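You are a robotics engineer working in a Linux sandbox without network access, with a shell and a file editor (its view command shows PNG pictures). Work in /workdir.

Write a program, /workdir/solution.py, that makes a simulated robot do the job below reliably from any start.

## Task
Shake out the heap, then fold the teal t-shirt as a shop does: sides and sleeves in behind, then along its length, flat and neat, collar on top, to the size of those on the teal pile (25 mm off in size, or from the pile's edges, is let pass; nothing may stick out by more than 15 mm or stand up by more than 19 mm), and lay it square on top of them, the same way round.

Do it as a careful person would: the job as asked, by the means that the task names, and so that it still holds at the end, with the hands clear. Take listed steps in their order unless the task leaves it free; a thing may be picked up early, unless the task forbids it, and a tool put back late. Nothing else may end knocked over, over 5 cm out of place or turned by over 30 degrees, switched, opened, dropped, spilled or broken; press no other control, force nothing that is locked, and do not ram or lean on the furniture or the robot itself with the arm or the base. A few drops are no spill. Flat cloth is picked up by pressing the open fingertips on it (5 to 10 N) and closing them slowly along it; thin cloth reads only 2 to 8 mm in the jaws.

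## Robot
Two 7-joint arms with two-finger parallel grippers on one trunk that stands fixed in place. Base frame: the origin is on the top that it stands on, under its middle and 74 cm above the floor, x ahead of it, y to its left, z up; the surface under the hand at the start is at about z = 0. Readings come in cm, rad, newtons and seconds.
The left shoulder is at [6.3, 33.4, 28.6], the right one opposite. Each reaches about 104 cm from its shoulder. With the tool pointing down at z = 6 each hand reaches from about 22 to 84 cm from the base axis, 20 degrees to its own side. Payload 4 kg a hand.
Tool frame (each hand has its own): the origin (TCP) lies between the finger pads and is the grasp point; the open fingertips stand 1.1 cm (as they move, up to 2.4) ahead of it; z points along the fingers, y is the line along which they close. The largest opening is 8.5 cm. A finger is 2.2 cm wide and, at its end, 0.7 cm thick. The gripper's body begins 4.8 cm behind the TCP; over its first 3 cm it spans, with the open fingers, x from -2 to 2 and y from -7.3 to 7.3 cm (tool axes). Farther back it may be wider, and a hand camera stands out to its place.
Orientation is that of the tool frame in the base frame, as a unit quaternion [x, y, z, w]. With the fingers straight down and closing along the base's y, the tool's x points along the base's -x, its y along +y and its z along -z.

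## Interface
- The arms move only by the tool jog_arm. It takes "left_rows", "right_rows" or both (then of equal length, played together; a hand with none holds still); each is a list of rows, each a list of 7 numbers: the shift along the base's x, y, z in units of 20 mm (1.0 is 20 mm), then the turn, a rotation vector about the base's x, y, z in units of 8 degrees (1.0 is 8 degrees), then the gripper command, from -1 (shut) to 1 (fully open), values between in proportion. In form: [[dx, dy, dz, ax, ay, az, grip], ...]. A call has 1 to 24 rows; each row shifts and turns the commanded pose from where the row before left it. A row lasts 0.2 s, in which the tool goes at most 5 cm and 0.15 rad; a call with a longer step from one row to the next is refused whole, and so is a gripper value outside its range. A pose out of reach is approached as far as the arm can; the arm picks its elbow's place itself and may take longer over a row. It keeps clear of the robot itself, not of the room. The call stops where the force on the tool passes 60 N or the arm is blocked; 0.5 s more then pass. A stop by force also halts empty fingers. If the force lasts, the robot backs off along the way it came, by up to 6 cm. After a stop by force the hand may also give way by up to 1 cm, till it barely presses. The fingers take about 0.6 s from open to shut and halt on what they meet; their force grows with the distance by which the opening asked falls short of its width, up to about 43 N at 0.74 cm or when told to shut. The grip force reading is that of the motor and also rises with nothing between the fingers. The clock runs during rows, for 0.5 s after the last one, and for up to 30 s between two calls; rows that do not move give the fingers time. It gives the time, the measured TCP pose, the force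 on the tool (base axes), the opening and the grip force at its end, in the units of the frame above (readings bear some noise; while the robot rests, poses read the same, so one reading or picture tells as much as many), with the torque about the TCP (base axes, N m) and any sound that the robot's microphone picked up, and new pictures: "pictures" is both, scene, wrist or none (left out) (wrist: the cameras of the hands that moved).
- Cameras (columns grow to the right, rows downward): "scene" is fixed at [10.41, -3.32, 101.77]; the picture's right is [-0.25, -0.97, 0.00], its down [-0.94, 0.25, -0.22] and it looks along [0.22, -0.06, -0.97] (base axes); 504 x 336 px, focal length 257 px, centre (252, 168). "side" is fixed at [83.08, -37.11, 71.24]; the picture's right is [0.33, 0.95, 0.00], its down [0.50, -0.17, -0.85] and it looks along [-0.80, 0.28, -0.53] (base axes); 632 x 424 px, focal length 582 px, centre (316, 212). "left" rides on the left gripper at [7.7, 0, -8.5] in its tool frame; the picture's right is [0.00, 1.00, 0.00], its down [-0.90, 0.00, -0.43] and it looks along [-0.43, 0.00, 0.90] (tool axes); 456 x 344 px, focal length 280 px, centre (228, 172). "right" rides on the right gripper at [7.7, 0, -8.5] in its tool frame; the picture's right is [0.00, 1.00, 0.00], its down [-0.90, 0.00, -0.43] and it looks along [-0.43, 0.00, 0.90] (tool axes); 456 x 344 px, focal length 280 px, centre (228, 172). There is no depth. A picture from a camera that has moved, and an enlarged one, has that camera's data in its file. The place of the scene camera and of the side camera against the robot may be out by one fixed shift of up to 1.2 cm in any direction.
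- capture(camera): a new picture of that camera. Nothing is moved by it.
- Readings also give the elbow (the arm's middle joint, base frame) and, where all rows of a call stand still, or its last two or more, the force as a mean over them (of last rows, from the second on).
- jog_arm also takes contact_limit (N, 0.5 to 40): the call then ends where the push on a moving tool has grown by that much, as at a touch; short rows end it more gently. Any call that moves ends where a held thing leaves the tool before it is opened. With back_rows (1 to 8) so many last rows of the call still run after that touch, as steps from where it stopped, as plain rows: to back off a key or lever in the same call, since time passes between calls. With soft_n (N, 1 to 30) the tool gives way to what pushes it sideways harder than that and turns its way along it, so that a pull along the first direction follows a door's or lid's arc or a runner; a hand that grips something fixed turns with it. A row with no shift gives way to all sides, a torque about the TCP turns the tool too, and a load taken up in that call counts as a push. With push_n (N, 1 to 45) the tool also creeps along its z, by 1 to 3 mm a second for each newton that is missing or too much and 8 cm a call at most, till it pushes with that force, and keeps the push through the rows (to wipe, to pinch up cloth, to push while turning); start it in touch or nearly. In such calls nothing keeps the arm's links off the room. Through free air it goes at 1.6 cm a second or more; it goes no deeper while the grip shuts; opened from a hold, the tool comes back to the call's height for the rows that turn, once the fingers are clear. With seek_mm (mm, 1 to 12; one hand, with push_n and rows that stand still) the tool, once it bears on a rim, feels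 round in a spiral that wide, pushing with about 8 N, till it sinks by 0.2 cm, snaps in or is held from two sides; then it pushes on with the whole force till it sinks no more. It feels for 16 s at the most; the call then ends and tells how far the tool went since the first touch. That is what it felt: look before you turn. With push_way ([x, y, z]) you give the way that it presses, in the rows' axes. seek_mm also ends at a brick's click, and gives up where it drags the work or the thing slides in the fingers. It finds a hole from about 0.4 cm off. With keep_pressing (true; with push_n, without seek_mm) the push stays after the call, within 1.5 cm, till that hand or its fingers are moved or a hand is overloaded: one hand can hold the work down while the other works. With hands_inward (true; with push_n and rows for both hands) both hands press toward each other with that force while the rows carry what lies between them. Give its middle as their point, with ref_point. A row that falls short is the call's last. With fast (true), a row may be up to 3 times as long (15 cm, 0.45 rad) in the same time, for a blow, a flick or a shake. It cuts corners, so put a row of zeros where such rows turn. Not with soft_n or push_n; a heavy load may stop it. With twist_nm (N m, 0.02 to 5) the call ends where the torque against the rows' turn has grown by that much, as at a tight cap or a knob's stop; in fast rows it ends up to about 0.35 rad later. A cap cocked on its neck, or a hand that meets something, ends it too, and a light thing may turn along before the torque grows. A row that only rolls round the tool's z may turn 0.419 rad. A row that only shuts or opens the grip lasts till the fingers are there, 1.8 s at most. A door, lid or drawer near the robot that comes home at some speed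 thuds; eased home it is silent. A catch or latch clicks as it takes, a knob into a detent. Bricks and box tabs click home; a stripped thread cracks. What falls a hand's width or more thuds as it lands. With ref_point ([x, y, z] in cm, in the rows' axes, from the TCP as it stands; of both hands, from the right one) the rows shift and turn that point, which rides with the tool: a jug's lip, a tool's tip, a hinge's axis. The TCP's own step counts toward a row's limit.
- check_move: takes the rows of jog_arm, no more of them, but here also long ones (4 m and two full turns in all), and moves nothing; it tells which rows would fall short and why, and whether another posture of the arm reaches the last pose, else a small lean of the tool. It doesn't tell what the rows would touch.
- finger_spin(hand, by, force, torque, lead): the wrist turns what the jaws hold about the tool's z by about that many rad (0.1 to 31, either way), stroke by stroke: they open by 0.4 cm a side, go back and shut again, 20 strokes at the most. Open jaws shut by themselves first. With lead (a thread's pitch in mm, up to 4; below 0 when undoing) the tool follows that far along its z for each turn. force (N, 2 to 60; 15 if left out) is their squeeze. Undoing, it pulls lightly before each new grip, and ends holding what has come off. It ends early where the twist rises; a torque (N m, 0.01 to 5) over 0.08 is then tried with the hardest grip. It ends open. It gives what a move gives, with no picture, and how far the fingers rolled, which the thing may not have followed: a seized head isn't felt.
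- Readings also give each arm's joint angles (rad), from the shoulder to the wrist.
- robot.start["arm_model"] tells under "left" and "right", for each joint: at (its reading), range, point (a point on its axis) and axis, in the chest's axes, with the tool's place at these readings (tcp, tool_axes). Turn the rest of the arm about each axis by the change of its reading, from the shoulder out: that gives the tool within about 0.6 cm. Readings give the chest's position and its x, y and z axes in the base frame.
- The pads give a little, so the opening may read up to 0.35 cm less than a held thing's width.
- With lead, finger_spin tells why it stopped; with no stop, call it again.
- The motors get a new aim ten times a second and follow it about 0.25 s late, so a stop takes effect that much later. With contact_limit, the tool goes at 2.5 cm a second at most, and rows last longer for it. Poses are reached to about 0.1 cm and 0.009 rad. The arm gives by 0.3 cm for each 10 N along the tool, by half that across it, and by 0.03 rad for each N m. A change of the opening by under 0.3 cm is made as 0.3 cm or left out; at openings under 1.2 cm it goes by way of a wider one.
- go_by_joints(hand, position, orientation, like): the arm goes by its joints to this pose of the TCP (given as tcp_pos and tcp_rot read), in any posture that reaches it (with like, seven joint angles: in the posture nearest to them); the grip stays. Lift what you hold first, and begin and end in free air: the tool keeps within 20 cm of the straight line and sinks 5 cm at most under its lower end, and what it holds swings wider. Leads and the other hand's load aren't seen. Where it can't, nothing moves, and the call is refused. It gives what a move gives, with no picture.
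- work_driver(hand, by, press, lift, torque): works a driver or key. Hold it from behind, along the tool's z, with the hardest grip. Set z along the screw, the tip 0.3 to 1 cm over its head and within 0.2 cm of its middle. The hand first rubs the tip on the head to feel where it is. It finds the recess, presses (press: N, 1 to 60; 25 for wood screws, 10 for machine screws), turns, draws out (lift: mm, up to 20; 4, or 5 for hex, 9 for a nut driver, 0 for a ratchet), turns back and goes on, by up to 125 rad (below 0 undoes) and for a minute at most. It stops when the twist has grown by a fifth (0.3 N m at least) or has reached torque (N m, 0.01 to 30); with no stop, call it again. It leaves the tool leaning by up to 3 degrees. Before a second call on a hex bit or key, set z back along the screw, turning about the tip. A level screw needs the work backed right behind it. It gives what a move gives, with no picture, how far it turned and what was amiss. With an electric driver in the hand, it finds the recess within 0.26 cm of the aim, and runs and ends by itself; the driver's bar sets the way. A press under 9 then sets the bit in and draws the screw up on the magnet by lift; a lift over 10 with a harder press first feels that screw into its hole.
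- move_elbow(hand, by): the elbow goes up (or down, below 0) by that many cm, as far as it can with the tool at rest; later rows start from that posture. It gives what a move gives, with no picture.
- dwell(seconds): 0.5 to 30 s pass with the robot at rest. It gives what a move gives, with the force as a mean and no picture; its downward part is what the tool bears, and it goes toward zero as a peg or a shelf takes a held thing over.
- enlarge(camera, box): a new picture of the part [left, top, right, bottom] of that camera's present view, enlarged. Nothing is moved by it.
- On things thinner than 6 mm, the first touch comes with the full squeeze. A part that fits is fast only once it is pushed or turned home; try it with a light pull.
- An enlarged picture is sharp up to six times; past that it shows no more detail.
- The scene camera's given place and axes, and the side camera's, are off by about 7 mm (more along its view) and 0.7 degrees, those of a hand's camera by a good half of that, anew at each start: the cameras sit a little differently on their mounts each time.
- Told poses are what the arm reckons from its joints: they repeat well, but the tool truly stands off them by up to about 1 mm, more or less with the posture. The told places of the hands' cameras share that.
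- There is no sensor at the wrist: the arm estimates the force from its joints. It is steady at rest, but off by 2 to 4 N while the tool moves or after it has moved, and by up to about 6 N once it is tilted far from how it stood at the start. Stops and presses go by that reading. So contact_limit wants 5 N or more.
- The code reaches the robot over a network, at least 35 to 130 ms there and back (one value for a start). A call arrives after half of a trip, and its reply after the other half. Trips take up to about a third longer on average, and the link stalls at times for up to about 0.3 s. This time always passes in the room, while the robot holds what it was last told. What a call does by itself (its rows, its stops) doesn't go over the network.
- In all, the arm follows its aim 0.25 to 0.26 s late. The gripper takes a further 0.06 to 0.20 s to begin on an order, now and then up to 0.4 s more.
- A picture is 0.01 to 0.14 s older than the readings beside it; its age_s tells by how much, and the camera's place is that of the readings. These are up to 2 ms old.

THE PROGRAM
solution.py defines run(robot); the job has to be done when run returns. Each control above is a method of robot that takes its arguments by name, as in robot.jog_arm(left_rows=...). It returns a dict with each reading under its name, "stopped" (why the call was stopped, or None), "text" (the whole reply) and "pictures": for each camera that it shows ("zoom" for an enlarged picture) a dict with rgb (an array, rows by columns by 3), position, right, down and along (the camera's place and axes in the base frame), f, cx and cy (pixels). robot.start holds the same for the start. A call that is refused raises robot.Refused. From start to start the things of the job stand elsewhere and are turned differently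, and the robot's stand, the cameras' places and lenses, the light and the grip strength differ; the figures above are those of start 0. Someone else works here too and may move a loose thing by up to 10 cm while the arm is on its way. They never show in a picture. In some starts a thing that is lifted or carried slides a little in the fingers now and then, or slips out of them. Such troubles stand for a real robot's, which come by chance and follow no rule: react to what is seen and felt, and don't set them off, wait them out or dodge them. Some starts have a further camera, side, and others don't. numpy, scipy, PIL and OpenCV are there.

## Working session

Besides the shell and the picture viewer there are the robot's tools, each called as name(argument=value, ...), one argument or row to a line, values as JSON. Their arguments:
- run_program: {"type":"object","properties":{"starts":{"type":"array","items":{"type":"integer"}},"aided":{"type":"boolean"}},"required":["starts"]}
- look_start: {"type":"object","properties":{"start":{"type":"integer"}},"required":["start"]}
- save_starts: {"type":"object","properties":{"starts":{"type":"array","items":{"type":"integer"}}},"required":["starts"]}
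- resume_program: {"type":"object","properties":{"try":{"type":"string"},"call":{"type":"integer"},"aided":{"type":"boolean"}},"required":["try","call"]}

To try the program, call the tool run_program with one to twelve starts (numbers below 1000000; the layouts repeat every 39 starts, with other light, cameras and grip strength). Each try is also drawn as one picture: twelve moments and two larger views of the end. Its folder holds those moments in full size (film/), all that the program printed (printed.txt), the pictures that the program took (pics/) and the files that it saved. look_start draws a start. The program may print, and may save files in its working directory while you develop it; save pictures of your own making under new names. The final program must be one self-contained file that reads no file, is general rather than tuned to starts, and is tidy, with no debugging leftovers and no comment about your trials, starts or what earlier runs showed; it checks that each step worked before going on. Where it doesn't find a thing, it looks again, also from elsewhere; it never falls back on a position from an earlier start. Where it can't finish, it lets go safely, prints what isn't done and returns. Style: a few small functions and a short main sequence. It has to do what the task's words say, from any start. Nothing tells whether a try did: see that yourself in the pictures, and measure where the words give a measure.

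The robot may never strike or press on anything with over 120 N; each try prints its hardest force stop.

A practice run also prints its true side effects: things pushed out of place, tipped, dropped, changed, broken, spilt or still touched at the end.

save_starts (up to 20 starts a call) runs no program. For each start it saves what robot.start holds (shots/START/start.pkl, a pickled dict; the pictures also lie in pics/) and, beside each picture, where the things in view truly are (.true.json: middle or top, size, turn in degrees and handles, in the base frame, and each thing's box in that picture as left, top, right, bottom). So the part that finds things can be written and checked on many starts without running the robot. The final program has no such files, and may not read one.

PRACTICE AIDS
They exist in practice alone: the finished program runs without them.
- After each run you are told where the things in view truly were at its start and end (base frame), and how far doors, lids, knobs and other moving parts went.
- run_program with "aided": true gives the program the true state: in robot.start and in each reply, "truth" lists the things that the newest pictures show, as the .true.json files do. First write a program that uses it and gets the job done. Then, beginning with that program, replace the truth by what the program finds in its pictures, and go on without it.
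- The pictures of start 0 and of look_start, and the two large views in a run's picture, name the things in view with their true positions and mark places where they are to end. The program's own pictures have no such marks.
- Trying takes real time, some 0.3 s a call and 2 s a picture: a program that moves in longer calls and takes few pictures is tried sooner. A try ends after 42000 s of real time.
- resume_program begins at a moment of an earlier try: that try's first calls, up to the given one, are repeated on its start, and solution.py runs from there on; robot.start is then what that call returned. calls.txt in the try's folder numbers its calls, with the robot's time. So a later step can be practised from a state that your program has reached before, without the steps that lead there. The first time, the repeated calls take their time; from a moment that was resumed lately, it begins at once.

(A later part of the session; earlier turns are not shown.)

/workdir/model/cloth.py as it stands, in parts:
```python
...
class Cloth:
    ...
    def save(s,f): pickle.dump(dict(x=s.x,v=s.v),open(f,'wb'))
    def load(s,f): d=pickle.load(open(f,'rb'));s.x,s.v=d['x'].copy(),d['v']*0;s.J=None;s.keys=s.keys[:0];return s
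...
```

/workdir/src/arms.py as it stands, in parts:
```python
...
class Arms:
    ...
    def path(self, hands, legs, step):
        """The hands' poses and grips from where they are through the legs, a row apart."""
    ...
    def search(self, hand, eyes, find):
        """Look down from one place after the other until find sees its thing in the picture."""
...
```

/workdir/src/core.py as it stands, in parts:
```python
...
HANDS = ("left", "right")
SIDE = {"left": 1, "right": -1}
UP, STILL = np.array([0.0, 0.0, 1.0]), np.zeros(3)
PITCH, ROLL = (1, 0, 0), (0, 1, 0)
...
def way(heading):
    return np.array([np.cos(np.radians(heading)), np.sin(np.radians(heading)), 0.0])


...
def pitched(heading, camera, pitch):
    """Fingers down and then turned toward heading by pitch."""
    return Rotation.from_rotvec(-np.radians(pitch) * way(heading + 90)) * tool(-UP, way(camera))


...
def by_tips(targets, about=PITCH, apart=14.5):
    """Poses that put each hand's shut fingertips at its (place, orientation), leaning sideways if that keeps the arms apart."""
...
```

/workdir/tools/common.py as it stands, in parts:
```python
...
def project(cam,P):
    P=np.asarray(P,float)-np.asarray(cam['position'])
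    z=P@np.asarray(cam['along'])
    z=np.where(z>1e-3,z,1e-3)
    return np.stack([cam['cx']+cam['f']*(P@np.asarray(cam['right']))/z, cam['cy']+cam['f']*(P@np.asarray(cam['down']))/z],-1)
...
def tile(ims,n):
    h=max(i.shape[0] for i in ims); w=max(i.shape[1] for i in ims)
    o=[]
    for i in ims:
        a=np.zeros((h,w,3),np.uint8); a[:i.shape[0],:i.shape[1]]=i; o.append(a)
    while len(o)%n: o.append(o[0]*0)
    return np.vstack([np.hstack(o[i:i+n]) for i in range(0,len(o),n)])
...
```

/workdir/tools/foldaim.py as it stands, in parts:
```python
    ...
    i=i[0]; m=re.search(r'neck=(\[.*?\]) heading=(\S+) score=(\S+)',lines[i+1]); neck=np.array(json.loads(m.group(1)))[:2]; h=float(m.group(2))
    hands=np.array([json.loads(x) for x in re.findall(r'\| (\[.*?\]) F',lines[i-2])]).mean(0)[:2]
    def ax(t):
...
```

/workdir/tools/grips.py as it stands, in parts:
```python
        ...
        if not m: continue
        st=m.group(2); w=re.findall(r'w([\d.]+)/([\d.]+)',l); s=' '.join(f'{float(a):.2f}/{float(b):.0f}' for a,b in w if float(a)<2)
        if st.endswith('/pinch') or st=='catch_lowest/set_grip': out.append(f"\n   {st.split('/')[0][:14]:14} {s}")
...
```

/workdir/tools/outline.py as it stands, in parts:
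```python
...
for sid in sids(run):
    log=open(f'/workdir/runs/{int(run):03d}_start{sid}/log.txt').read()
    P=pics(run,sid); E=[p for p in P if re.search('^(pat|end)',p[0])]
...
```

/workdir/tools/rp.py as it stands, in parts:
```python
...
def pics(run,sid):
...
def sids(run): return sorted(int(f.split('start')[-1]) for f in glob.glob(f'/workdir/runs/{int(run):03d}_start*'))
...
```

View /workdir/view/a.png

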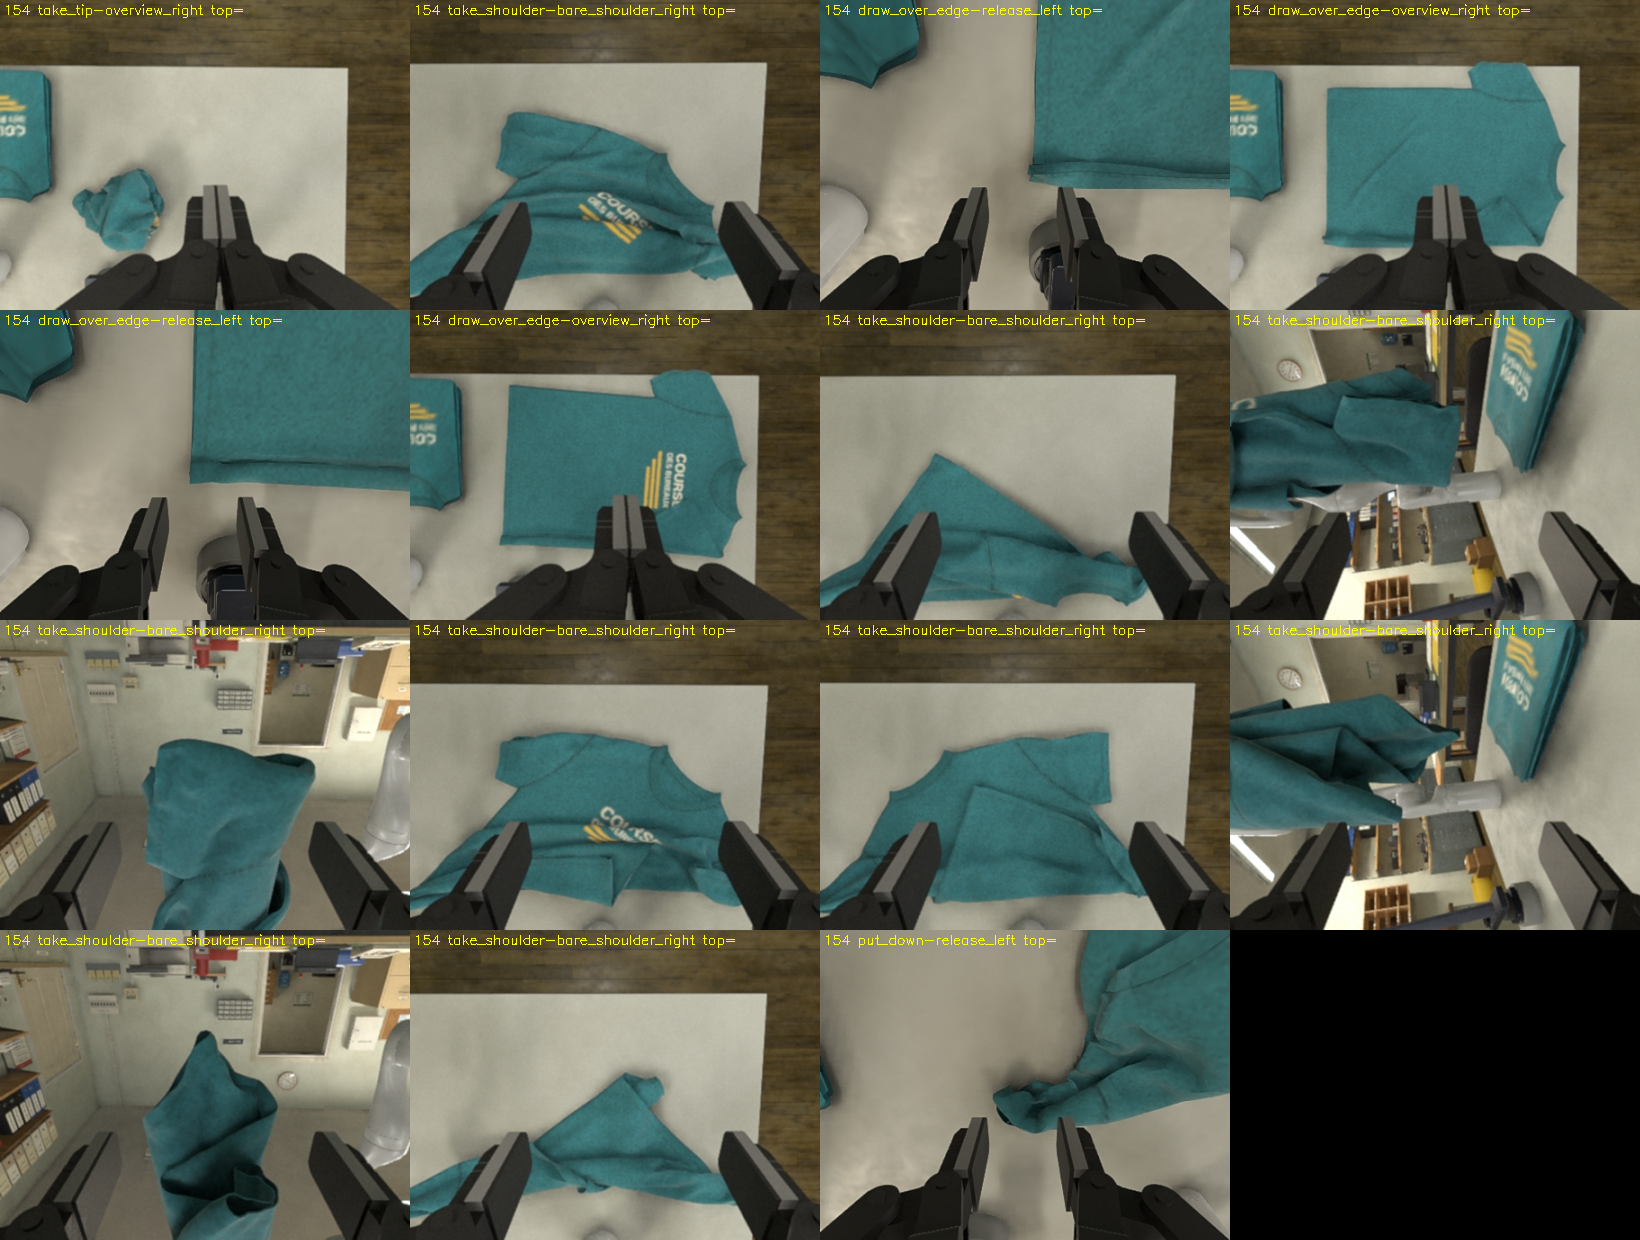

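View /workdir/view/b.png

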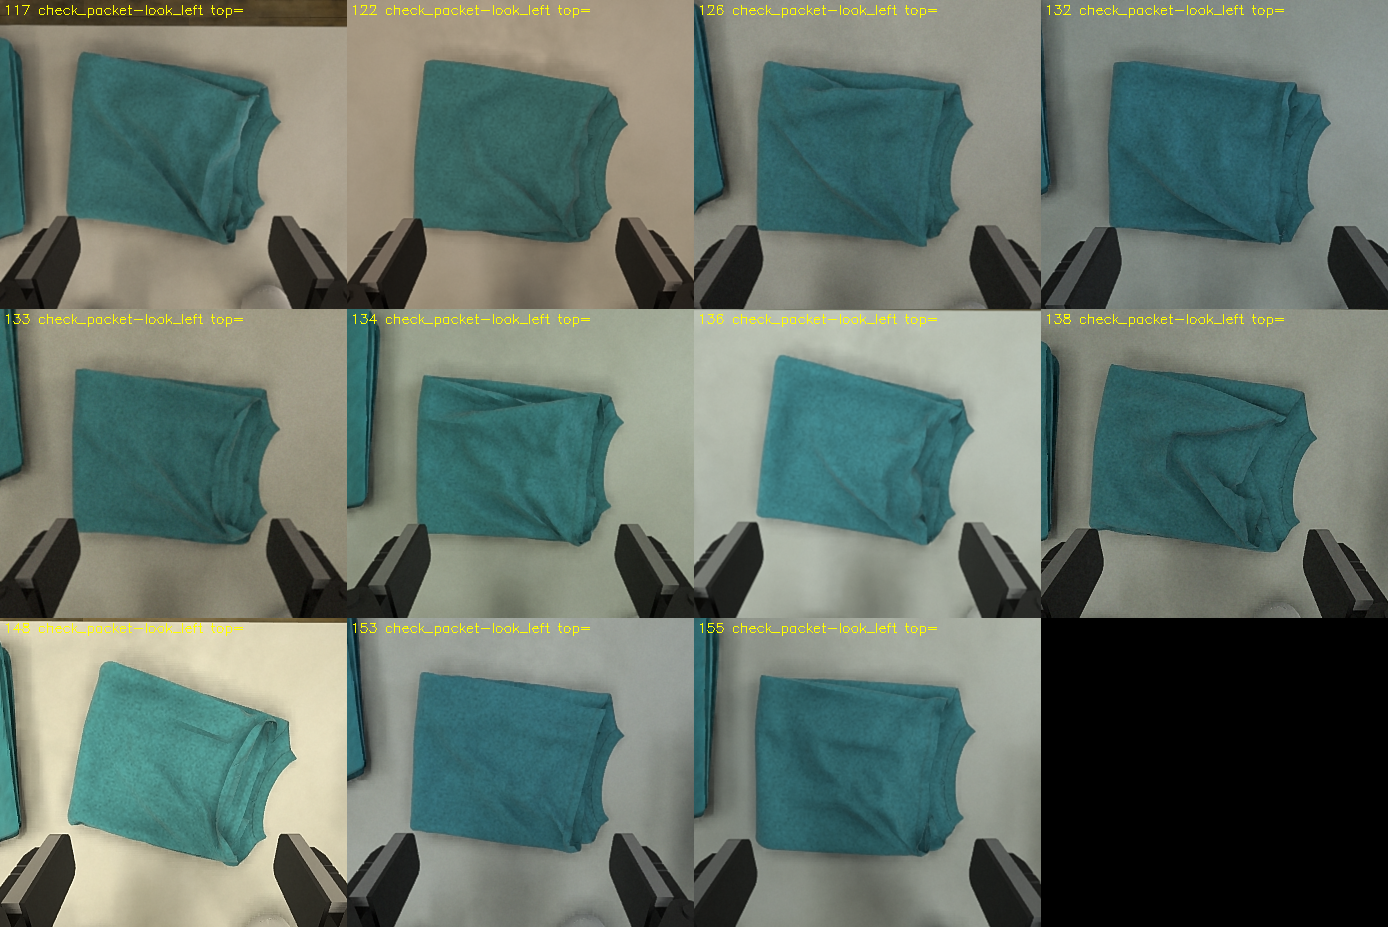

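```bash
cd /workdir && cat > tools/hem.py <<'E'
import sys,re,os; sys.path.insert(0,os.path.dirname(__file__))
from rp import *
run=sys.argv[1]; ims=[]
for sid in sids(run):
    log=open(f'/workdir/runs/{int(run):03d}_start{sid}/log.txt').read()
    P=[p for p in pics(run,sid) if p[0].startswith('fold_length-look')]
    if not P: continue
    c=load(P[0][1]); k=1.5; im=np.ascontiguousarray(cv2.resize(c['rgb'],None,fx=k,fy=k,interpolation=cv2.INTER_CUBIC))
    ls=[l for l in log.splitlines() if 'fold_length/take_corners/scoop/take/pinch' in l]
    ws=[re.findall(r'w([\d.]+/[\d.]+)',l) for l in ls if '/move' not in l]
    l=[l for l in ls if '/move' in l][1]
    for p in [np.array(eval(x)) for x in re.findall(r'\| (\[.*?\])',l)]:
        op=float(re.search(r' w([\d.]+)/',l).group(1))
        for s in (1,-1):
            q=[project(c,[p[0]+a,p[1]-0.3+s*(op/2+b),0.5])*k for a,b in((-1.1,0),(1.1,0),(1.1,0.7),(-1.1,0.7))]; cv2.polylines(im,[np.int32(q)],True,(255,0,0),1)
    im=np.ascontiguousarray(im[40:440,200:520]); cv2.putText(im,f"{sid} L{ws[-1][0]} R{ws[-1][1]}",(3,14),0,0.45,(255,0,255),1); ims.append(im)
    end=re.findall(r'w([\d.]+)/',[l for l in log.splitlines() if ' fold_length/move' in l][-1])
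    print(sid,ws,'end',end,[re.findall(r'\| \[[^\]]*, ([\d.]+)\] F\[[^\]]*, ([-\d.]+)\]',x) for x in ls if '/move' not in x][0])
save('/workdir/view/a.png',tile(ims,4))
E
python tools/hem.py 21
```

```text
117 [['0.23/44.8', '0.2/44.8']] end ['0.23', '0.17'] [('2.95', '3.6'), ('2.99', '4.5')]
122 [['0.49/5.2', '0.52/4.6'], ['0.23/40.5', '0.23/40.6']] end ['0.2', '0.2'] [('2.83', '6.8'), ('2.78', '5.0')]
126 [['0.72/3.8', '0.15/33.8'], ['0.32/34.0', '0.15/34.2'], ['0.32/34.3', '0.36/3.9'], ['0.32/33.1', '0.29/33.9']] end ['0.32', '0.25'] [('2.82', '4.3'), ('2.91', '4.9')]
132 [['0.39/18.8', '0.57/3.7'], ['0.39/19.0', '0.27/27.9']] end ['0.39', '0.24'] [('2.91', '7.7'), ('2.83', '5.8')]
133 [['0.4/6.1', '0.25/39.8'], ['0.31/39.9', '0.25/39.4']] end ['0.31', '0.25'] [('2.72', '10.3'), ('2.92', '5.5')]
134 [['0.45/4.4', '0.26/35.0'], ['0.32/34.3', '0.26/35.1']] end ['0.32', '0.26'] [('2.91', '1.6'), ('2.7', '3.6')]
136 [['0.36/32.6', '0.36/32.1']] end ['0.32', '0.32'] [('2.92', '6.4'), ('2.79', '3.8')]
138 [['0.24/31.7', '0.43/5.1'], ['0.24/31.7', '0.19/32.8'], ['0.24/31.3', '0.6/6.4'], ['0.24/31.9', '0.53/3.5'], ['0.24/31.9', '0.19/32.9'], ['0.24/31.5', '0.17/22.4']] end ['0.24', '0.12'] [('2.98', '5.8'), ('2.78', '6.5')]
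148 [['0.32/42.2', '0.44/5.0'], ['0.32/42.4', '0.21/42.7']] end ['0.32', '0.21'] [('2.81', '9.9'), ('2.8', '6.2')]
153 [['0.25/33.6', '0.5/6.7'], ['0.25/33.9', '0.25/34.3']] end ['0.25', '0.25'] [('2.99', '4.9'), ('2.9', '6.6')]
155 [['0.27/26.9', '0.23/26.6']] end ['0.27', '0.23'] [('2.97', '4.0'), ('2.73', '5.7')]
```

View /workdir/view/a.png

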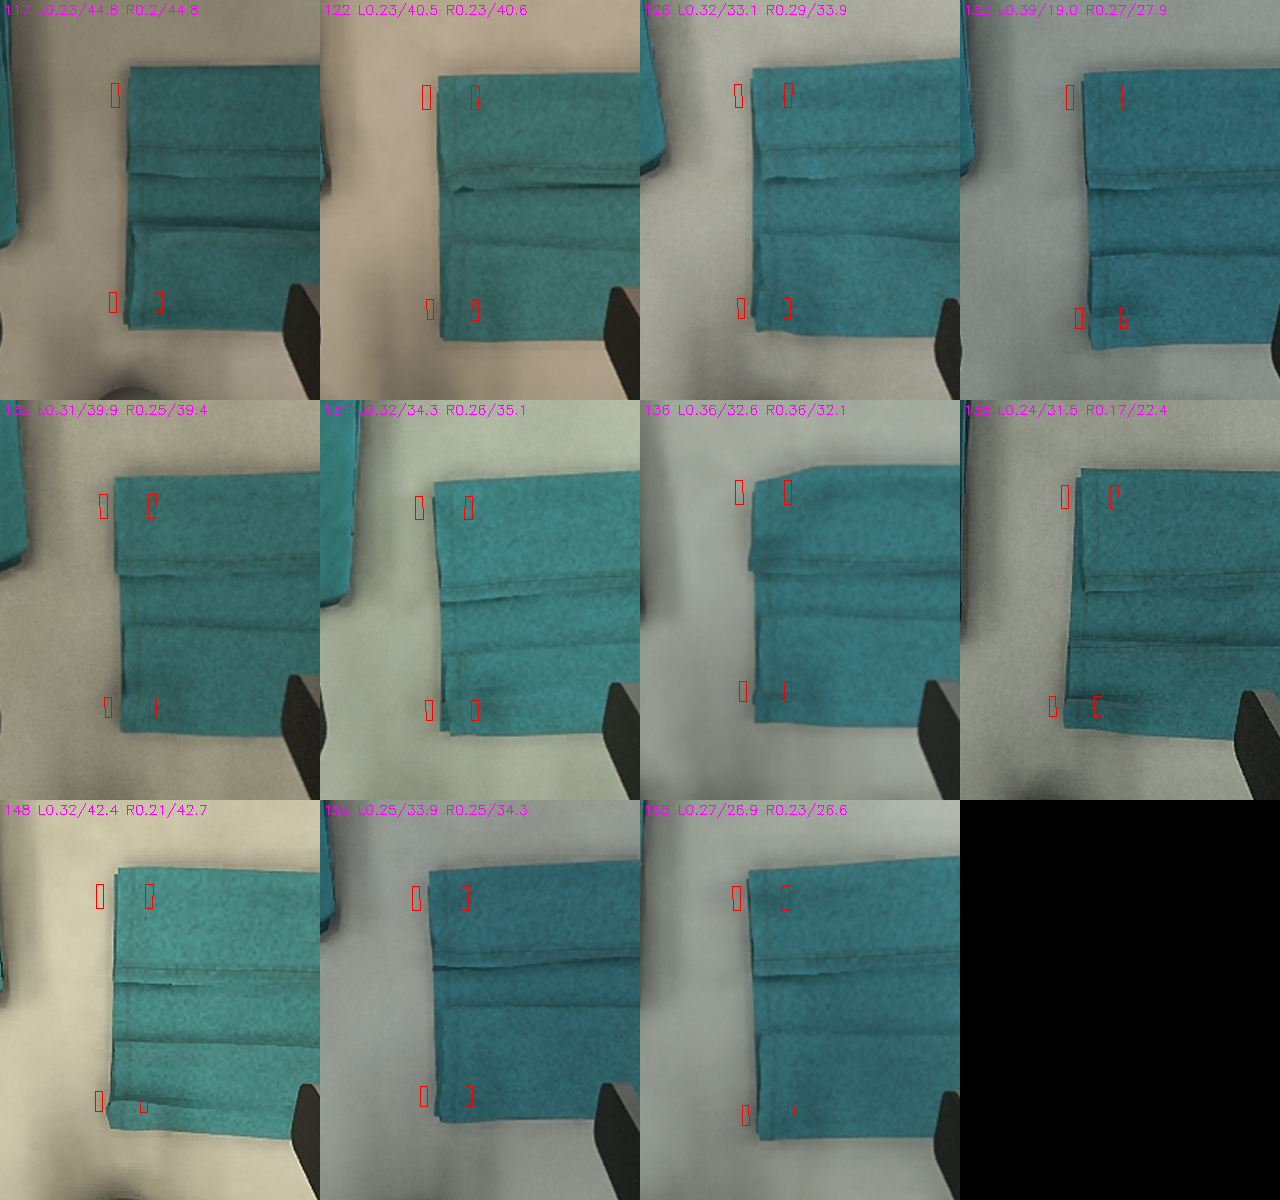

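```bash
cd /workdir && cat > /tmp/o.py <<'E'
import numpy as np
G={}; exec(open('/workdir/src/core.py').read(),G); globals().update({k:G[k] for k in 'way by_tips pitched SIDE HANDS UP PITCH posture'.split()})
from scipy.spatial.transform import Rotation as R
for px,py,h in ((39,20,-4),(50,20,2),(41,30,2),(50,30,0),(41,40,3),(50,40,2)):
    e=way(h); mid=np.array([px,py,0.]); start=mid-17*e; last=mid+15.4*e+5.9*UP; hang=3.9+35.5+2.5-4
    print((px,py))
    for p in [start+2*e+hang*UP,start+7.5*e+(hang-6.5)*UP,start+15.5*e+(hang-13.5)*UP,last-9*e+9.5*UP,last]:
        P=by_tips({hand:(p+SIDE[hand]*10.7*way(h+90),pitched(h,h+90,-25)) for hand in HANDS},PITCH if p[2]<20 else None)
        s=''
        for hand in HANDS:
            z=P[hand][1].apply([0,0,1]); x=P[hand][1].apply([1,0,0]); s+='  %s pitch %4.0f roll %4.0f yaw %4.0f'%(hand[0],np.degrees(np.arctan2(z@e,-z[2])),np.degrees(np.arcsin(z@way(h+90))),G['bearing'](x)-h-90)
        print('   ',p.round(0),s)
E
python /tmp/o.py; cat > /tmp/r.py <<'E'
import numpy as np
R=np.load('/tmp/k2.npy')
pp={50:(51,22),53:(49,23.5),57:(49,20),61:(40,20),65:(51,39.5),74:(47,24.5),78:(37,24.4),80:(46.4,40),84:(52,39.5),85:(44.4,30.3),86:(49.5,36.6),91:(50,22.4),97:(41.4,40.4),99:(39,20),101:(50.3,20.2),103:(43,35),108:(48.3,30)}
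A=[[r[1],*p,0,r[7],r[5]] for r,p in zip(R,pp.values())]
for mn,p,v in ((-.28,(36.9,24.4),1.0),(-.29,(48.3,39.8),-2.07),(-.19,(44.9,25.1),.8),(-.97,(47.2,34.5),-1.9),(-1.15,(52.2,29.5),-1.2),(.89,(49.2,29.3),-.1),(-.38,(41.4,40.4),-1.6),(-1.1,(39,20),4.2),(-.72,(41.3,25.3),-.2),(-.37,(52.2,19.8),-.3),(.68,(49.1,19.2),.7)):
    A.append([mn,*p,2.4*mn-2,0.1-0.7*mn,v+0.3])
A=np.array(A); np.save('/tmp/A.npy',A)
for keep in (np.ones(len(A),bool),A[:,5]<4):
  B=A[keep]
  for name,X in (('mn py th',[B[:,0],B[:,2]-30,B[:,3]]),('mn py px th',[B[:,0],B[:,2]-30,B[:,1]-46,B[:,3]]),('mn th',[B[:,0],B[:,3]])):
    X=np.column_stack([np.ones(len(B))]+X); b=np.linalg.lstsq(X,B[:,5],rcond=None)[0]; s=np.sqrt(((B[:,5]-X@b)**2).sum()/(len(B)-len(b))); print(name,b.round(3),(s*np.sqrt(np.diag(np.linalg.inv(X.T@X)))).round(3),s.round(2))
E
python /tmp/r.py
```

```text
(39, 20)
    [24. 21. 38.]   l pitch  -22 roll    0 yaw    0  r pitch  -25 roll    0 yaw   -0
    [30. 21. 31.]   l pitch  -25 roll    0 yaw   -0  r pitch  -25 roll    0 yaw   -0
    [38. 20. 24.]   l pitch  -25 roll    0 yaw   -0  r pitch  -25 roll    0 yaw   -0
    [45. 20. 15.]   l pitch  -25 roll    0 yaw   -0  r pitch  -25 roll    0 yaw   -0
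    [54. 19.  6.]   l pitch  -25 roll    0 yaw   -0  r pitch  -19 roll   -0 yaw   -0
(50, 20)
    [35. 19. 38.]   l pitch  -19 roll   -1 yaw   -0  r pitch  -18 roll    9 yaw    1
    [41. 20. 31.]   l pitch  -25 roll    0 yaw    0  r pitch  -19 roll    6 yaw    0
    [49. 20. 24.]   l pitch  -25 roll    0 yaw    0  r pitch  -16 roll    8 yaw    1
    [56. 20. 15.]   l pitch  -25 roll    0 yaw    0  r pitch   -4 roll    0 yaw    0
    [65. 21.  6.]   l pitch  -19 roll    0 yaw    0  r pitch    8 roll    0 yaw    0
(41, 30)
    [26. 29. 38.]   l pitch  -22 roll    1 yaw    0  r pitch  -21 roll   10 yaw    0
    [32. 30. 31.]   l pitch  -25 roll    0 yaw    0  r pitch  -21 roll    7 yaw    0
    [40. 30. 24.]   l pitch  -25 roll    0 yaw    0  r pitch  -18 roll    9 yaw    1
    [47. 30. 15.]   l pitch  -25 roll    0 yaw    0  r pitch   -1 roll    0 yaw    0
    [56. 31.  6.]   l pitch  -25 roll    0 yaw    0  r pitch    8 roll    0 yaw    0
(50, 30)
    [35. 30. 38.]   l pitch  -19 roll    1 yaw    0  r pitch  -17 roll   15 yaw    1
    [40. 30. 31.]   l pitch  -25 roll   -0 yaw   -0  r pitch  -16 roll   14 yaw    1
    [48. 30. 24.]   l pitch  -25 roll   -0 yaw   -0  r pitch  -11 roll   18 yaw    3
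    [56. 30. 15.]   l pitch  -25 roll   -0 yaw   -0  r pitch   14 roll   -0 yaw   -0
    [65. 30.  6.]   l pitch  -19 roll   -0 yaw   -0  r pitch   23 roll   -0 yaw   -0
(41, 40)
    [26. 39. 38.]   l pitch  -25 roll    0 yaw    0  r pitch  -18 roll   21 yaw    2
    [32. 40. 31.]   l pitch  -25 roll    0 yaw    0  r pitch  -16 roll   20 yaw    2
    [40. 40. 24.]   l pitch  -25 roll    0 yaw    0  r pitch  -12 roll   22 yaw    3
    [47. 40. 15.]   l pitch  -25 roll    0 yaw    0  r pitch   23 roll    0 yaw    0
    [56. 41.  6.]   l pitch  -25 roll    0 yaw    0  r pitch   35 roll    0 yaw    0
(50, 40)
    [35. 39. 38.]   l pitch  -20 roll    3 yaw    0  r pitch  -12 roll   28 yaw    4
    [41. 40. 31.]   l pitch  -25 roll    0 yaw    0  r pitch   -9 roll   27 yaw    5
    [49. 40. 24.]   l pitch  -25 roll    0 yaw    0  r pitch   -5 roll   28 yaw    6
    [56. 40. 15.]   l pitch  -25 roll    0 yaw    0  r pitch   32 roll    3 yaw   -3
    [65. 41.  6.]   l pitch  -16 roll    0 yaw    0  r pitch   56 roll    0 yaw    0
mn py th [-0.515  0.935 -0.133 -0.329] [0.259 0.295 0.029 0.136] 1.12
mn py px th [-0.44   1.077 -0.122 -0.097 -0.313] [0.241 0.279 0.027 0.043 0.126] 1.03
mn th [-0.289  1.35  -0.403] [0.34  0.375 0.181] 1.5
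mn py th [-0.408  1.081 -0.106 -0.165] [0.197 0.225 0.023 0.109] 0.84
mn py px th [-0.364  1.168 -0.101 -0.068 -0.169] [0.186 0.215 0.022 0.033 0.102] 0.79
mn th [-0.208  1.432 -0.174] [0.262 0.289 0.149] 1.15
```

```bash
cd /workdir; ls; wc -l src/*.py solution.py; cat tools/build.sh; cat src/core.py
```

```text
model
old
pics
runs
shots
solution.py
src
start0
tools
view
   196 src/arms.py
   128 src/base.py
   323 src/core.py
    48 src/dev.py
    11 src/e1.py
    20 src/e2.py
    64 src/e3.py
   204 src/e4.py
     4 src/ident.py
   419 src/main.py
     5 src/plan.py
    24 src/plan_kin.py
     1 src/st.py
   986 solution.py
  2433 total
cd /workdir; cat src/core.py src/arms.py src/main.py src/dev.py > solution.py
"""Shake out a heaped t-shirt, fold it like those on the pile and lay it on top of them.

Lengths are in cm and headings in degrees from the base's x. Places on the shirt are (u, v): u runs
from the collar's points to the hem and v from the middle to the side.
"""
from contextlib import suppress
from itertools import product
from types import SimpleNamespace

import cv2
import numpy as np
from scipy import ndimage, optimize
from scipy.spatial import distance
from scipy.spatial.transform import Rotation

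HANDS = ("left", "right")
SIDE = {"left": 1, "right": -1}
UP, STILL = np.array([0.0, 0.0, 1.0]), np.zeros(3)
PITCH, ROLL = (1, 0, 0), (0, 1, 0)
ROUNDS = 3  # how often the job is begun at the most
EMPTY = 0.1  # jaws that read less hold nothing
CELL, CORNER = 0.3, np.array([0.0, -90.0])  # the grid of a plan

LENGTH, HALF_HEM = 67.5, 22.7
COLLAR = [(2.0, -9.7), (0.0, -7.7), (1.7, -4.5), (2.2, 0.0), (1.7, 4.5), (0.0, 7.7), (2.0, 9.7)]
SLEEVE = [(28.2, -25.5), (29.8, -29.6), (18.5, -35.2), (16.5, -34.8), (6.8, -20.8), (4.5, -15.5)]


class Trouble(Exception):
    """A step did not work."""


def require(ok, trouble):
    if not ok:
        raise Trouble(trouble)


# ---------------------------------------------------------------- geometry

def unit(v):
    return np.asarray(v, float) / (np.linalg.norm(v) + 1e-12)


def way(heading):
    return np.array([np.cos(np.radians(heading)), np.sin(np.radians(heading)), 0.0])


def bearing(v):
    return np.degrees(np.arctan2(v[1], v[0]))


def at_height(p, z=0.0):
    return np.array([p[0], p[1], z], float)


def tool(fingers, camera):
    """Tool orientation from the way the fingers point and the side that the camera is on."""
    z = unit(fingers)
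    y = unit(np.cross(z, camera))
    return Rotation.from_matrix(np.column_stack([np.cross(y, z), y, z]))


def posture(hand, p, rot):
    """Joint angles that reach a pose with the elbow on top."""
    side, axes, upper, fore = SIDE[hand], rot.as_matrix(), 42.08, 31.44
    wrist = np.asarray(p, float) - 30.95 * axes[:, 2] - [6.0, 33.0 * side, 28.57]
    d, swing = np.linalg.norm(wrist), np.arctan2(wrist[1], wrist[0])
    q4 = np.arccos(np.clip((d * d - upper ** 2 - fore ** 2) / (2 * upper * fore), -1, 1))
    q2 = np.arccos(wrist[2] / d) - np.arctan2(fore * np.sin(q4), upper + fore * np.cos(q4))
    m = Rotation.from_euler("ZY", [swing, q2 + q4]).as_matrix().T @ axes * [-1, -1, 1]
    q5, q6, q7 = np.arctan2(m[1, 2], m[0, 2]), np.arccos(np.clip(m[2, 2], -1, 1)), np.arctan2(m[2, 1], -m[2, 0])
    if abs(q5) > 2.2:
        q5, q6, q7 = q5 - np.pi * np.sign(q5), -q6, q7 - np.pi * np.sign(q7)
    return np.array([-side * swing, q2, 0.0, q4, side * q5, q6, side * q7])


def aim(hand, p, rot, about=None):
    """The orientation nearest to rot that the arm can hold at p, tilted about the given tool axis if that will do.

    rot may be the camera's heading, for fingers that point down.
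    """
    rot = rot if isinstance(rot, Rotation) else tool(-UP, way(rot))
    outward = np.cross(unit([p[0] - 6.0, p[1] - 33.0 * SIDE[hand], 0.0]), UP)
    tilts = [(rot.apply(about), t) for t in sorted(range(-84, 85, 3), key=abs) if about]
    tilts += [(outward, t) for t in sorted(range(-60, 125, 3), key=abs)]
    best = (-np.inf, None)
    for axis, tilt in tilts:
        tilted = Rotation.from_rotvec(axis * np.radians(tilt)) * rot
        q = posture(hand, p, tilted)
        room = min(2.44 - q[3], q[3] - 0.52, 1.92 - abs(q[5]), q[1] + 0.8)
        if room >= 0:
            return tilted
        best = max(best, (room, tilted), key=lambda b: b[0])
    return best[1]


def pitched(heading, camera, pitch):
    """Fingers down and then turned toward heading by pitch."""
    return Rotation.from_rotvec(-np.radians(pitch) * way(heading + 90)) * tool(-UP, way(camera))


def links(hand, p, rot):
    """Points along the middle of the arm, from its shoulder to its gripper and toward its camera."""
    shoulder, (swing, lean) = np.array([6.0, 33.0 * SIDE[hand], 28.57]), posture(hand, p, rot)[:2]
    elbow = shoulder + 42.08 * (np.sin(lean) * way(-SIDE[hand] * np.degrees(swing)) + np.cos(lean) * UP)
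    joints = [shoulder, elbow, p - rot.apply([0, 0, 30.95]), p - rot.apply([0, 0, 8]), p + rot.apply([4, 0, -9])]
    return np.concatenate([np.linspace(a, b, 10) for a, b in zip(joints, joints[1:])])


def by_tips(targets, about=PITCH, apart=14.5):
    """Poses that put each hand's shut fingertips at its (place, orientation), leaning sideways if that keeps the arms apart."""
    def pose(hand, roll):
        p, rot = targets[hand]
        rot = rot if isinstance(rot, Rotation) else tool(-UP, way(rot))
        rot = aim(hand, p + 2.4 * UP, rot * Rotation.from_euler("y", roll, degrees=True), about)
        return p - rot.apply([0, 0, 2.4]), rot

    poses = {hand: pose(hand, 0) for hand in targets}
    if len(poses) < 2 or distance.cdist(*[links(hand, *poses[hand]) for hand in HANDS]).min() > apart:
        return poses
    choices = [[(roll, pose(hand, roll)) for roll in range(-24, 25, 6)] for hand in HANDS]
    choices = [[(roll, pose, links(hand, *pose)) for roll, pose in c] for hand, c in zip(HANDS, choices)]
    best = max(product(*choices), key=lambda c: min(apart, distance.cdist(c[0][2], c[1][2]).min()) - (c[0][0] ** 2 + c[1][0] ** 2) / 400)
    return {hand: c[1] for hand, c in zip(HANDS, best)}


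def view_pose(eye, target, top=(1.0, 0.0, 0.0)):
    """Tool pose that puts a hand camera at eye, looking at target."""
    along = unit(np.subtract(target, eye))
    rot = tool(along, top) * Rotation.from_euler("y", 25.5, degrees=True)
    return np.asarray(eye, float) - rot.apply([7.7, 0.0, -8.5]), rot


def meeting_point(lines):
    """The point nearest to lines given as (point, direction)."""
    across = [np.eye(3) - np.outer(unit(d), unit(d)) for _, d in lines]
    return np.linalg.solve(sum(across), sum(a @ p for a, (p, _) in zip(across, lines)))


# ---------------------------------------------------------------- seeing

def colours(pic):
    """Masks of the cloth, print included, and of the print's yellow, and the brightness."""
    r, g, b = cv2.split(cv2.GaussianBlur(np.asarray(pic["rgb"], np.float32), (0, 0), 0.9) + 1.5)
    teal = ndimage.binary_opening((r < 0.70 * g) & (b > 0.72 * g) & (b < 1.5 * g))
    yellow = (r > 1.4 * b) & (g > 1.3 * b) & (r > g[teal].sum() / max(teal.sum(), 1))
    cloth = ndimage.binary_fill_holes(teal | yellow & ndimage.binary_closing(teal, iterations=10))
    return cloth, cloth & yellow, g


def cloth_in_fingers(pic):
    """Whether a hand's picture shows cloth behind its fingertips."""
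    top, left, right = np.int32([pic["cy"] + 0.3 * pic["f"], pic["cx"] - 0.35 * pic["f"], pic["cx"] + 0.35 * pic["f"]])
    return colours(pic)[0][top:, left:right].mean() > 0.08


def rays(pic, cols, rows):
    a, b = (np.asarray(cols) + 0.5 - pic["cx"]) / pic["f"], (np.asarray(rows) + 0.5 - pic["cy"]) / pic["f"]
    return np.multiply.outer(a, pic["right"]) + np.multiply.outer(b, pic["down"]) + pic["along"]


def lookup(pic, image, xyz):
    """What an image that is laid over the picture shows at these points."""
    d = xyz - pic["position"]
    depth = np.maximum(d @ pic["along"], 1e-3)
    cols, rows = (np.float32(pic[c] - 0.5 + pic["f"] * (d @ pic[axis]) / depth) for c, axis in (("cx", "right"), ("cy", "down")))
    return cv2.remap(np.float32(image), cols, rows, cv2.INTER_LINEAR)


def area(mask):
    return mask.sum() * CELL ** 2


def largest(mask):
    labels, count = ndimage.label(mask)
    return labels == 1 + np.argmax(np.bincount(labels.ravel())[1:]) if count else mask


class Plan:
    """A picture redrawn as seen from straight above, true for what lies at height z."""

    def __init__(self, pic, z=0.5):
        self.eye = np.asarray(pic["position"], float)
        x, y = np.meshgrid(CORNER[0] + CELL * np.arange(310), CORNER[1] + CELL * np.arange(560), indexing="ij")
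        self.xyz = np.stack([x, y, np.full_like(x, z)], -1)
        cloth, yellow, light = (lookup(pic, image, self.xyz) for image in colours(pic))
        self.cloth, self.yellow, self.light = cloth > 0.5, yellow > 0.5, light
        self.seen = light > 0

    def keep(self, mask):
        """Take only the largest piece of cloth within mask for the shirt."""
        self.seen &= mask | ~self.cloth
        self.cloth = largest(self.cloth & mask)
        self.yellow &= self.cloth
        require(area(self.cloth) > 150, "the shirt is not in sight")
        return self

    def keep_pile(self):
        """Take only the piece of cloth that is most like a rectangle with the print on it."""
        labels, _ = ndimage.label(self.cloth)
        printed = np.nonzero(np.bincount(labels[self.yellow], minlength=1) * CELL ** 2 > 25)[0]
        fill = {k: (labels == k).sum() / np.prod(cv2.minAreaRect(np.argwhere(labels == k))[1]) for k in printed}
        require(max(fill.values(), default=0) > 0.88, "the pile is not in sight")
        return self.keep(labels == max(fill, key=fill.get))

    def inside(self, box, margin):
        d = self.xyz - box.middle
        return ((abs(d @ way(box.heading)) < box.length / 2 + margin)
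                & (abs(d @ way(box.heading + 90)) < box.width / 2 + margin))

    def sample(self, image, points):
        cells = (np.asarray(points)[..., :2] - CORNER) / CELL
        return ndimage.map_coordinates(image, np.moveaxis(cells, -1, 0), order=1, output=float)

    def rim(self):
        return self.xyz[self.cloth & ~ndimage.binary_erosion(self.cloth)]

    def edge(self, start, direction):
        """Where the cloth ends on the way from a point on it."""
        line = start + np.outer(np.arange(0, 90, 0.1), direction)
        return line[np.argmax(self.sample(np.float32(self.cloth), line) < 0.5)]

    def fit(self, outline, headings, near=None):
        """Where a part of the shirt's outline lies best, near a place if one is given: origin, heading of u and how well, up to 1."""
        outline = np.asarray(outline, float)
        run = np.r_[0, np.cumsum(np.linalg.norm(np.diff(outline, axis=0), axis=1))]
        points = np.column_stack([np.interp(np.linspace(0, run[-1], int(run[-1] / 0.7)), run, c) for c in outline.T])
        inward = np.gradient(points, axis=0) @ [[0, -1], [1, 0]] / 0.7
        depth = CELL * (ndimage.distance_transform_edt(self.cloth) - ndimage.distance_transform_edt(~self.cloth))
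        depth = ndimage.gaussian_filter(depth, 1)

        def score(origins, heading):
            axes = np.array([way(heading), way(heading + 90)])[:, :2]
            on, within = (self.sample(depth, origins[..., None, :2] + (points + s * inward) @ axes) for s in (0, 1))
            return (np.clip(2 * (within - on), 0, 1) / (1 + (on / 0.7) ** 2)).mean(-1)

        rim, found = self.rim(), []
        for heading in headings:
            origins = np.concatenate([rim - p @ [way(heading), way(heading + 90)] for p in points[7::16]])
            scores = score(origins, heading) * (near is None or np.linalg.norm(origins - near, axis=1) < 9)
            found.append((scores.max(), np.r_[origins[scores.argmax(), :2], heading]))
        first = max(found, key=lambda f: f[0])[1]
        best = optimize.minimize(lambda p: -score(p[:2], p[2]), first, method="Nelder-Mead",
                                 options={"initial_simplex": first + np.vstack([np.zeros(3), np.diag([0.5, 0.5, 2])]), "xatol": 0.05, "fatol": 1e-3})
        return at_height(best.x), best.x[2], -best.fun


class Relief:
    """Heights round the pile on a grid of its own axes, found by matching the cloth's grain in two pictures."""

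    def __init__(self, pics, pile):
        self.u, self.v = np.meshgrid(np.arange(-24, 24, CELL), np.arange(-20, 20, CELL), indexing="ij")
        self.xyz = pile.middle + self.u[..., None] * way(pile.heading) + self.v[..., None] * way(pile.heading + 90)
        grains, levels = [self.grain(pic) for pic in pics], np.arange(0, 12, 0.1)
        match = [np.prod([lookup(pic, grain, self.xyz + z * UP) for pic, grain in zip(pics, grains)], 0) for z in levels]
        match = ndimage.gaussian_filter(np.array(match), (2, 3, 3))
        rough = ndimage.median_filter(levels[match.argmax(0)], 15)
        self.z = ndimage.median_filter(levels[np.argmax(match - 0.03 * (levels[:, None, None] - rough) ** 2, 0)], 5)
        seen = [[lookup(pic, mask, self.xyz + self.z[..., None] * UP) > 0.5 for mask in colours(pic)[:2]] for pic in pics]
        self.cloth, self.yellow = np.all(seen, 0)

    @staticmethod
    def grain(pic):
        g = np.log(np.asarray(pic["rgb"], np.float32).sum(2) + 10)
        g = cv2.GaussianBlur(g, (0, 0), 0.7) - cv2.GaussianBlur(g, (0, 0), 2.5)
        return g / (np.sqrt(cv2.GaussianBlur(g * g, (0, 0), 3)) + 1e-4)

    def print_pose(self):
        """The middle (u, v) of the print's stripes and their turn."""
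        require(area(self.yellow) > 20, "the shirt's front is not on top")
        places = np.array([self.u[self.yellow], self.v[self.yellow]])
        spread = np.cov(places)
        return np.r_[places.mean(1), bearing([spread[1, 1] - spread[0, 0], -2 * spread[0, 1]]) / 2]

    def shirt_on(self, pile):
        """Mask of what lies on the pile or reaches out over its edges."""
        beyond = (abs(self.u) > pile.length / 2 + 0.8) | (abs(self.v) > pile.width / 2 + 0.8)
        raised = self.cloth & (self.z - pile.top > np.where(beyond, -2.0, 0.35))
        return largest(ndimage.binary_opening(ndimage.binary_fill_holes(raised), iterations=3))

    def excess(self, pile):
        """How far each cell of the laid shirt stands above its usual level."""
        inner = ndimage.binary_erosion(self.shirt_on(pile), iterations=2)
        require(area(inner) > 300, "the shirt does not lie on the pile")
        return np.where(inner, self.z - min(np.median(self.z[inner]), pile.top + 2.2), 0)

    def lumps(self, pile, least):
        """The cells where the shirt stands up by more than least, a finger's reach apart."""
        z, cells = self.excess(pile), []
        while z.max() > least and len(cells) < 14:
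            cells.append(np.unravel_index(z.argmax(), z.shape))
            z[np.linalg.norm(self.xyz - self.xyz[cells[-1]], axis=-1) < 3.5] = 0
        return cells


def lowest_ray(pic, holder):
    """The line of sight to the lowest tip of the cloth that hangs from holder."""
    cloth = colours(pic)[0]
    rows, cols = np.nonzero(cloth)
    d, to_holder = rays(pic, cols, rows), at_height(holder - pic["position"])
    points = d * (to_holder @ to_holder / np.maximum(d @ to_holder, 1e-6))[:, None]
    cloth[rows, cols] = (np.linalg.norm(points[:, :2] - to_holder[:2], axis=1) < 24) & (points[:, 2] + pic["position"][2] > 15)
    hanging = largest(cloth)[rows, cols]
    require(hanging.sum() > 300, "no cloth hangs from the hand")
    points = points[hanging]
    return np.asarray(pic["position"], float), points[points[:, 2] < points[:, 2].min() + 0.7].mean(0) - 0.4 * UP


def box_round(plan):
    """The smallest rectangle round the cloth; its heading points from the collar past the print."""
    middle, size, turn = cv2.minAreaRect(np.float32(plan.xyz[plan.cloth][:, :2]))
    middle, heading = at_height(middle), turn + (90 if size[1] > size[0] else 0)
    if plan.yellow.any() and (plan.xyz[plan.yellow].mean(0) - middle) @ way(heading) < 0:
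        heading += 180
    return SimpleNamespace(middle=middle, heading=bearing(way(heading)), length=max(size), width=min(size))


def table_end(plan, y):
    """The x at which the bright table top gives way to the floor, round the line at y."""
    light = np.where(plan.seen & ~plan.cloth & (abs(plan.xyz[..., 1] - y) < 12.5), plan.light, np.nan)
    known = np.isfinite(light).sum(1) > 20
    x, drop = plan.xyz[known, 0, 0], -np.gradient(ndimage.gaussian_filter1d(np.nanmedian(light[known], 1), 2))
    return x[np.argmax(np.where(x > 45, drop, 0))]
```

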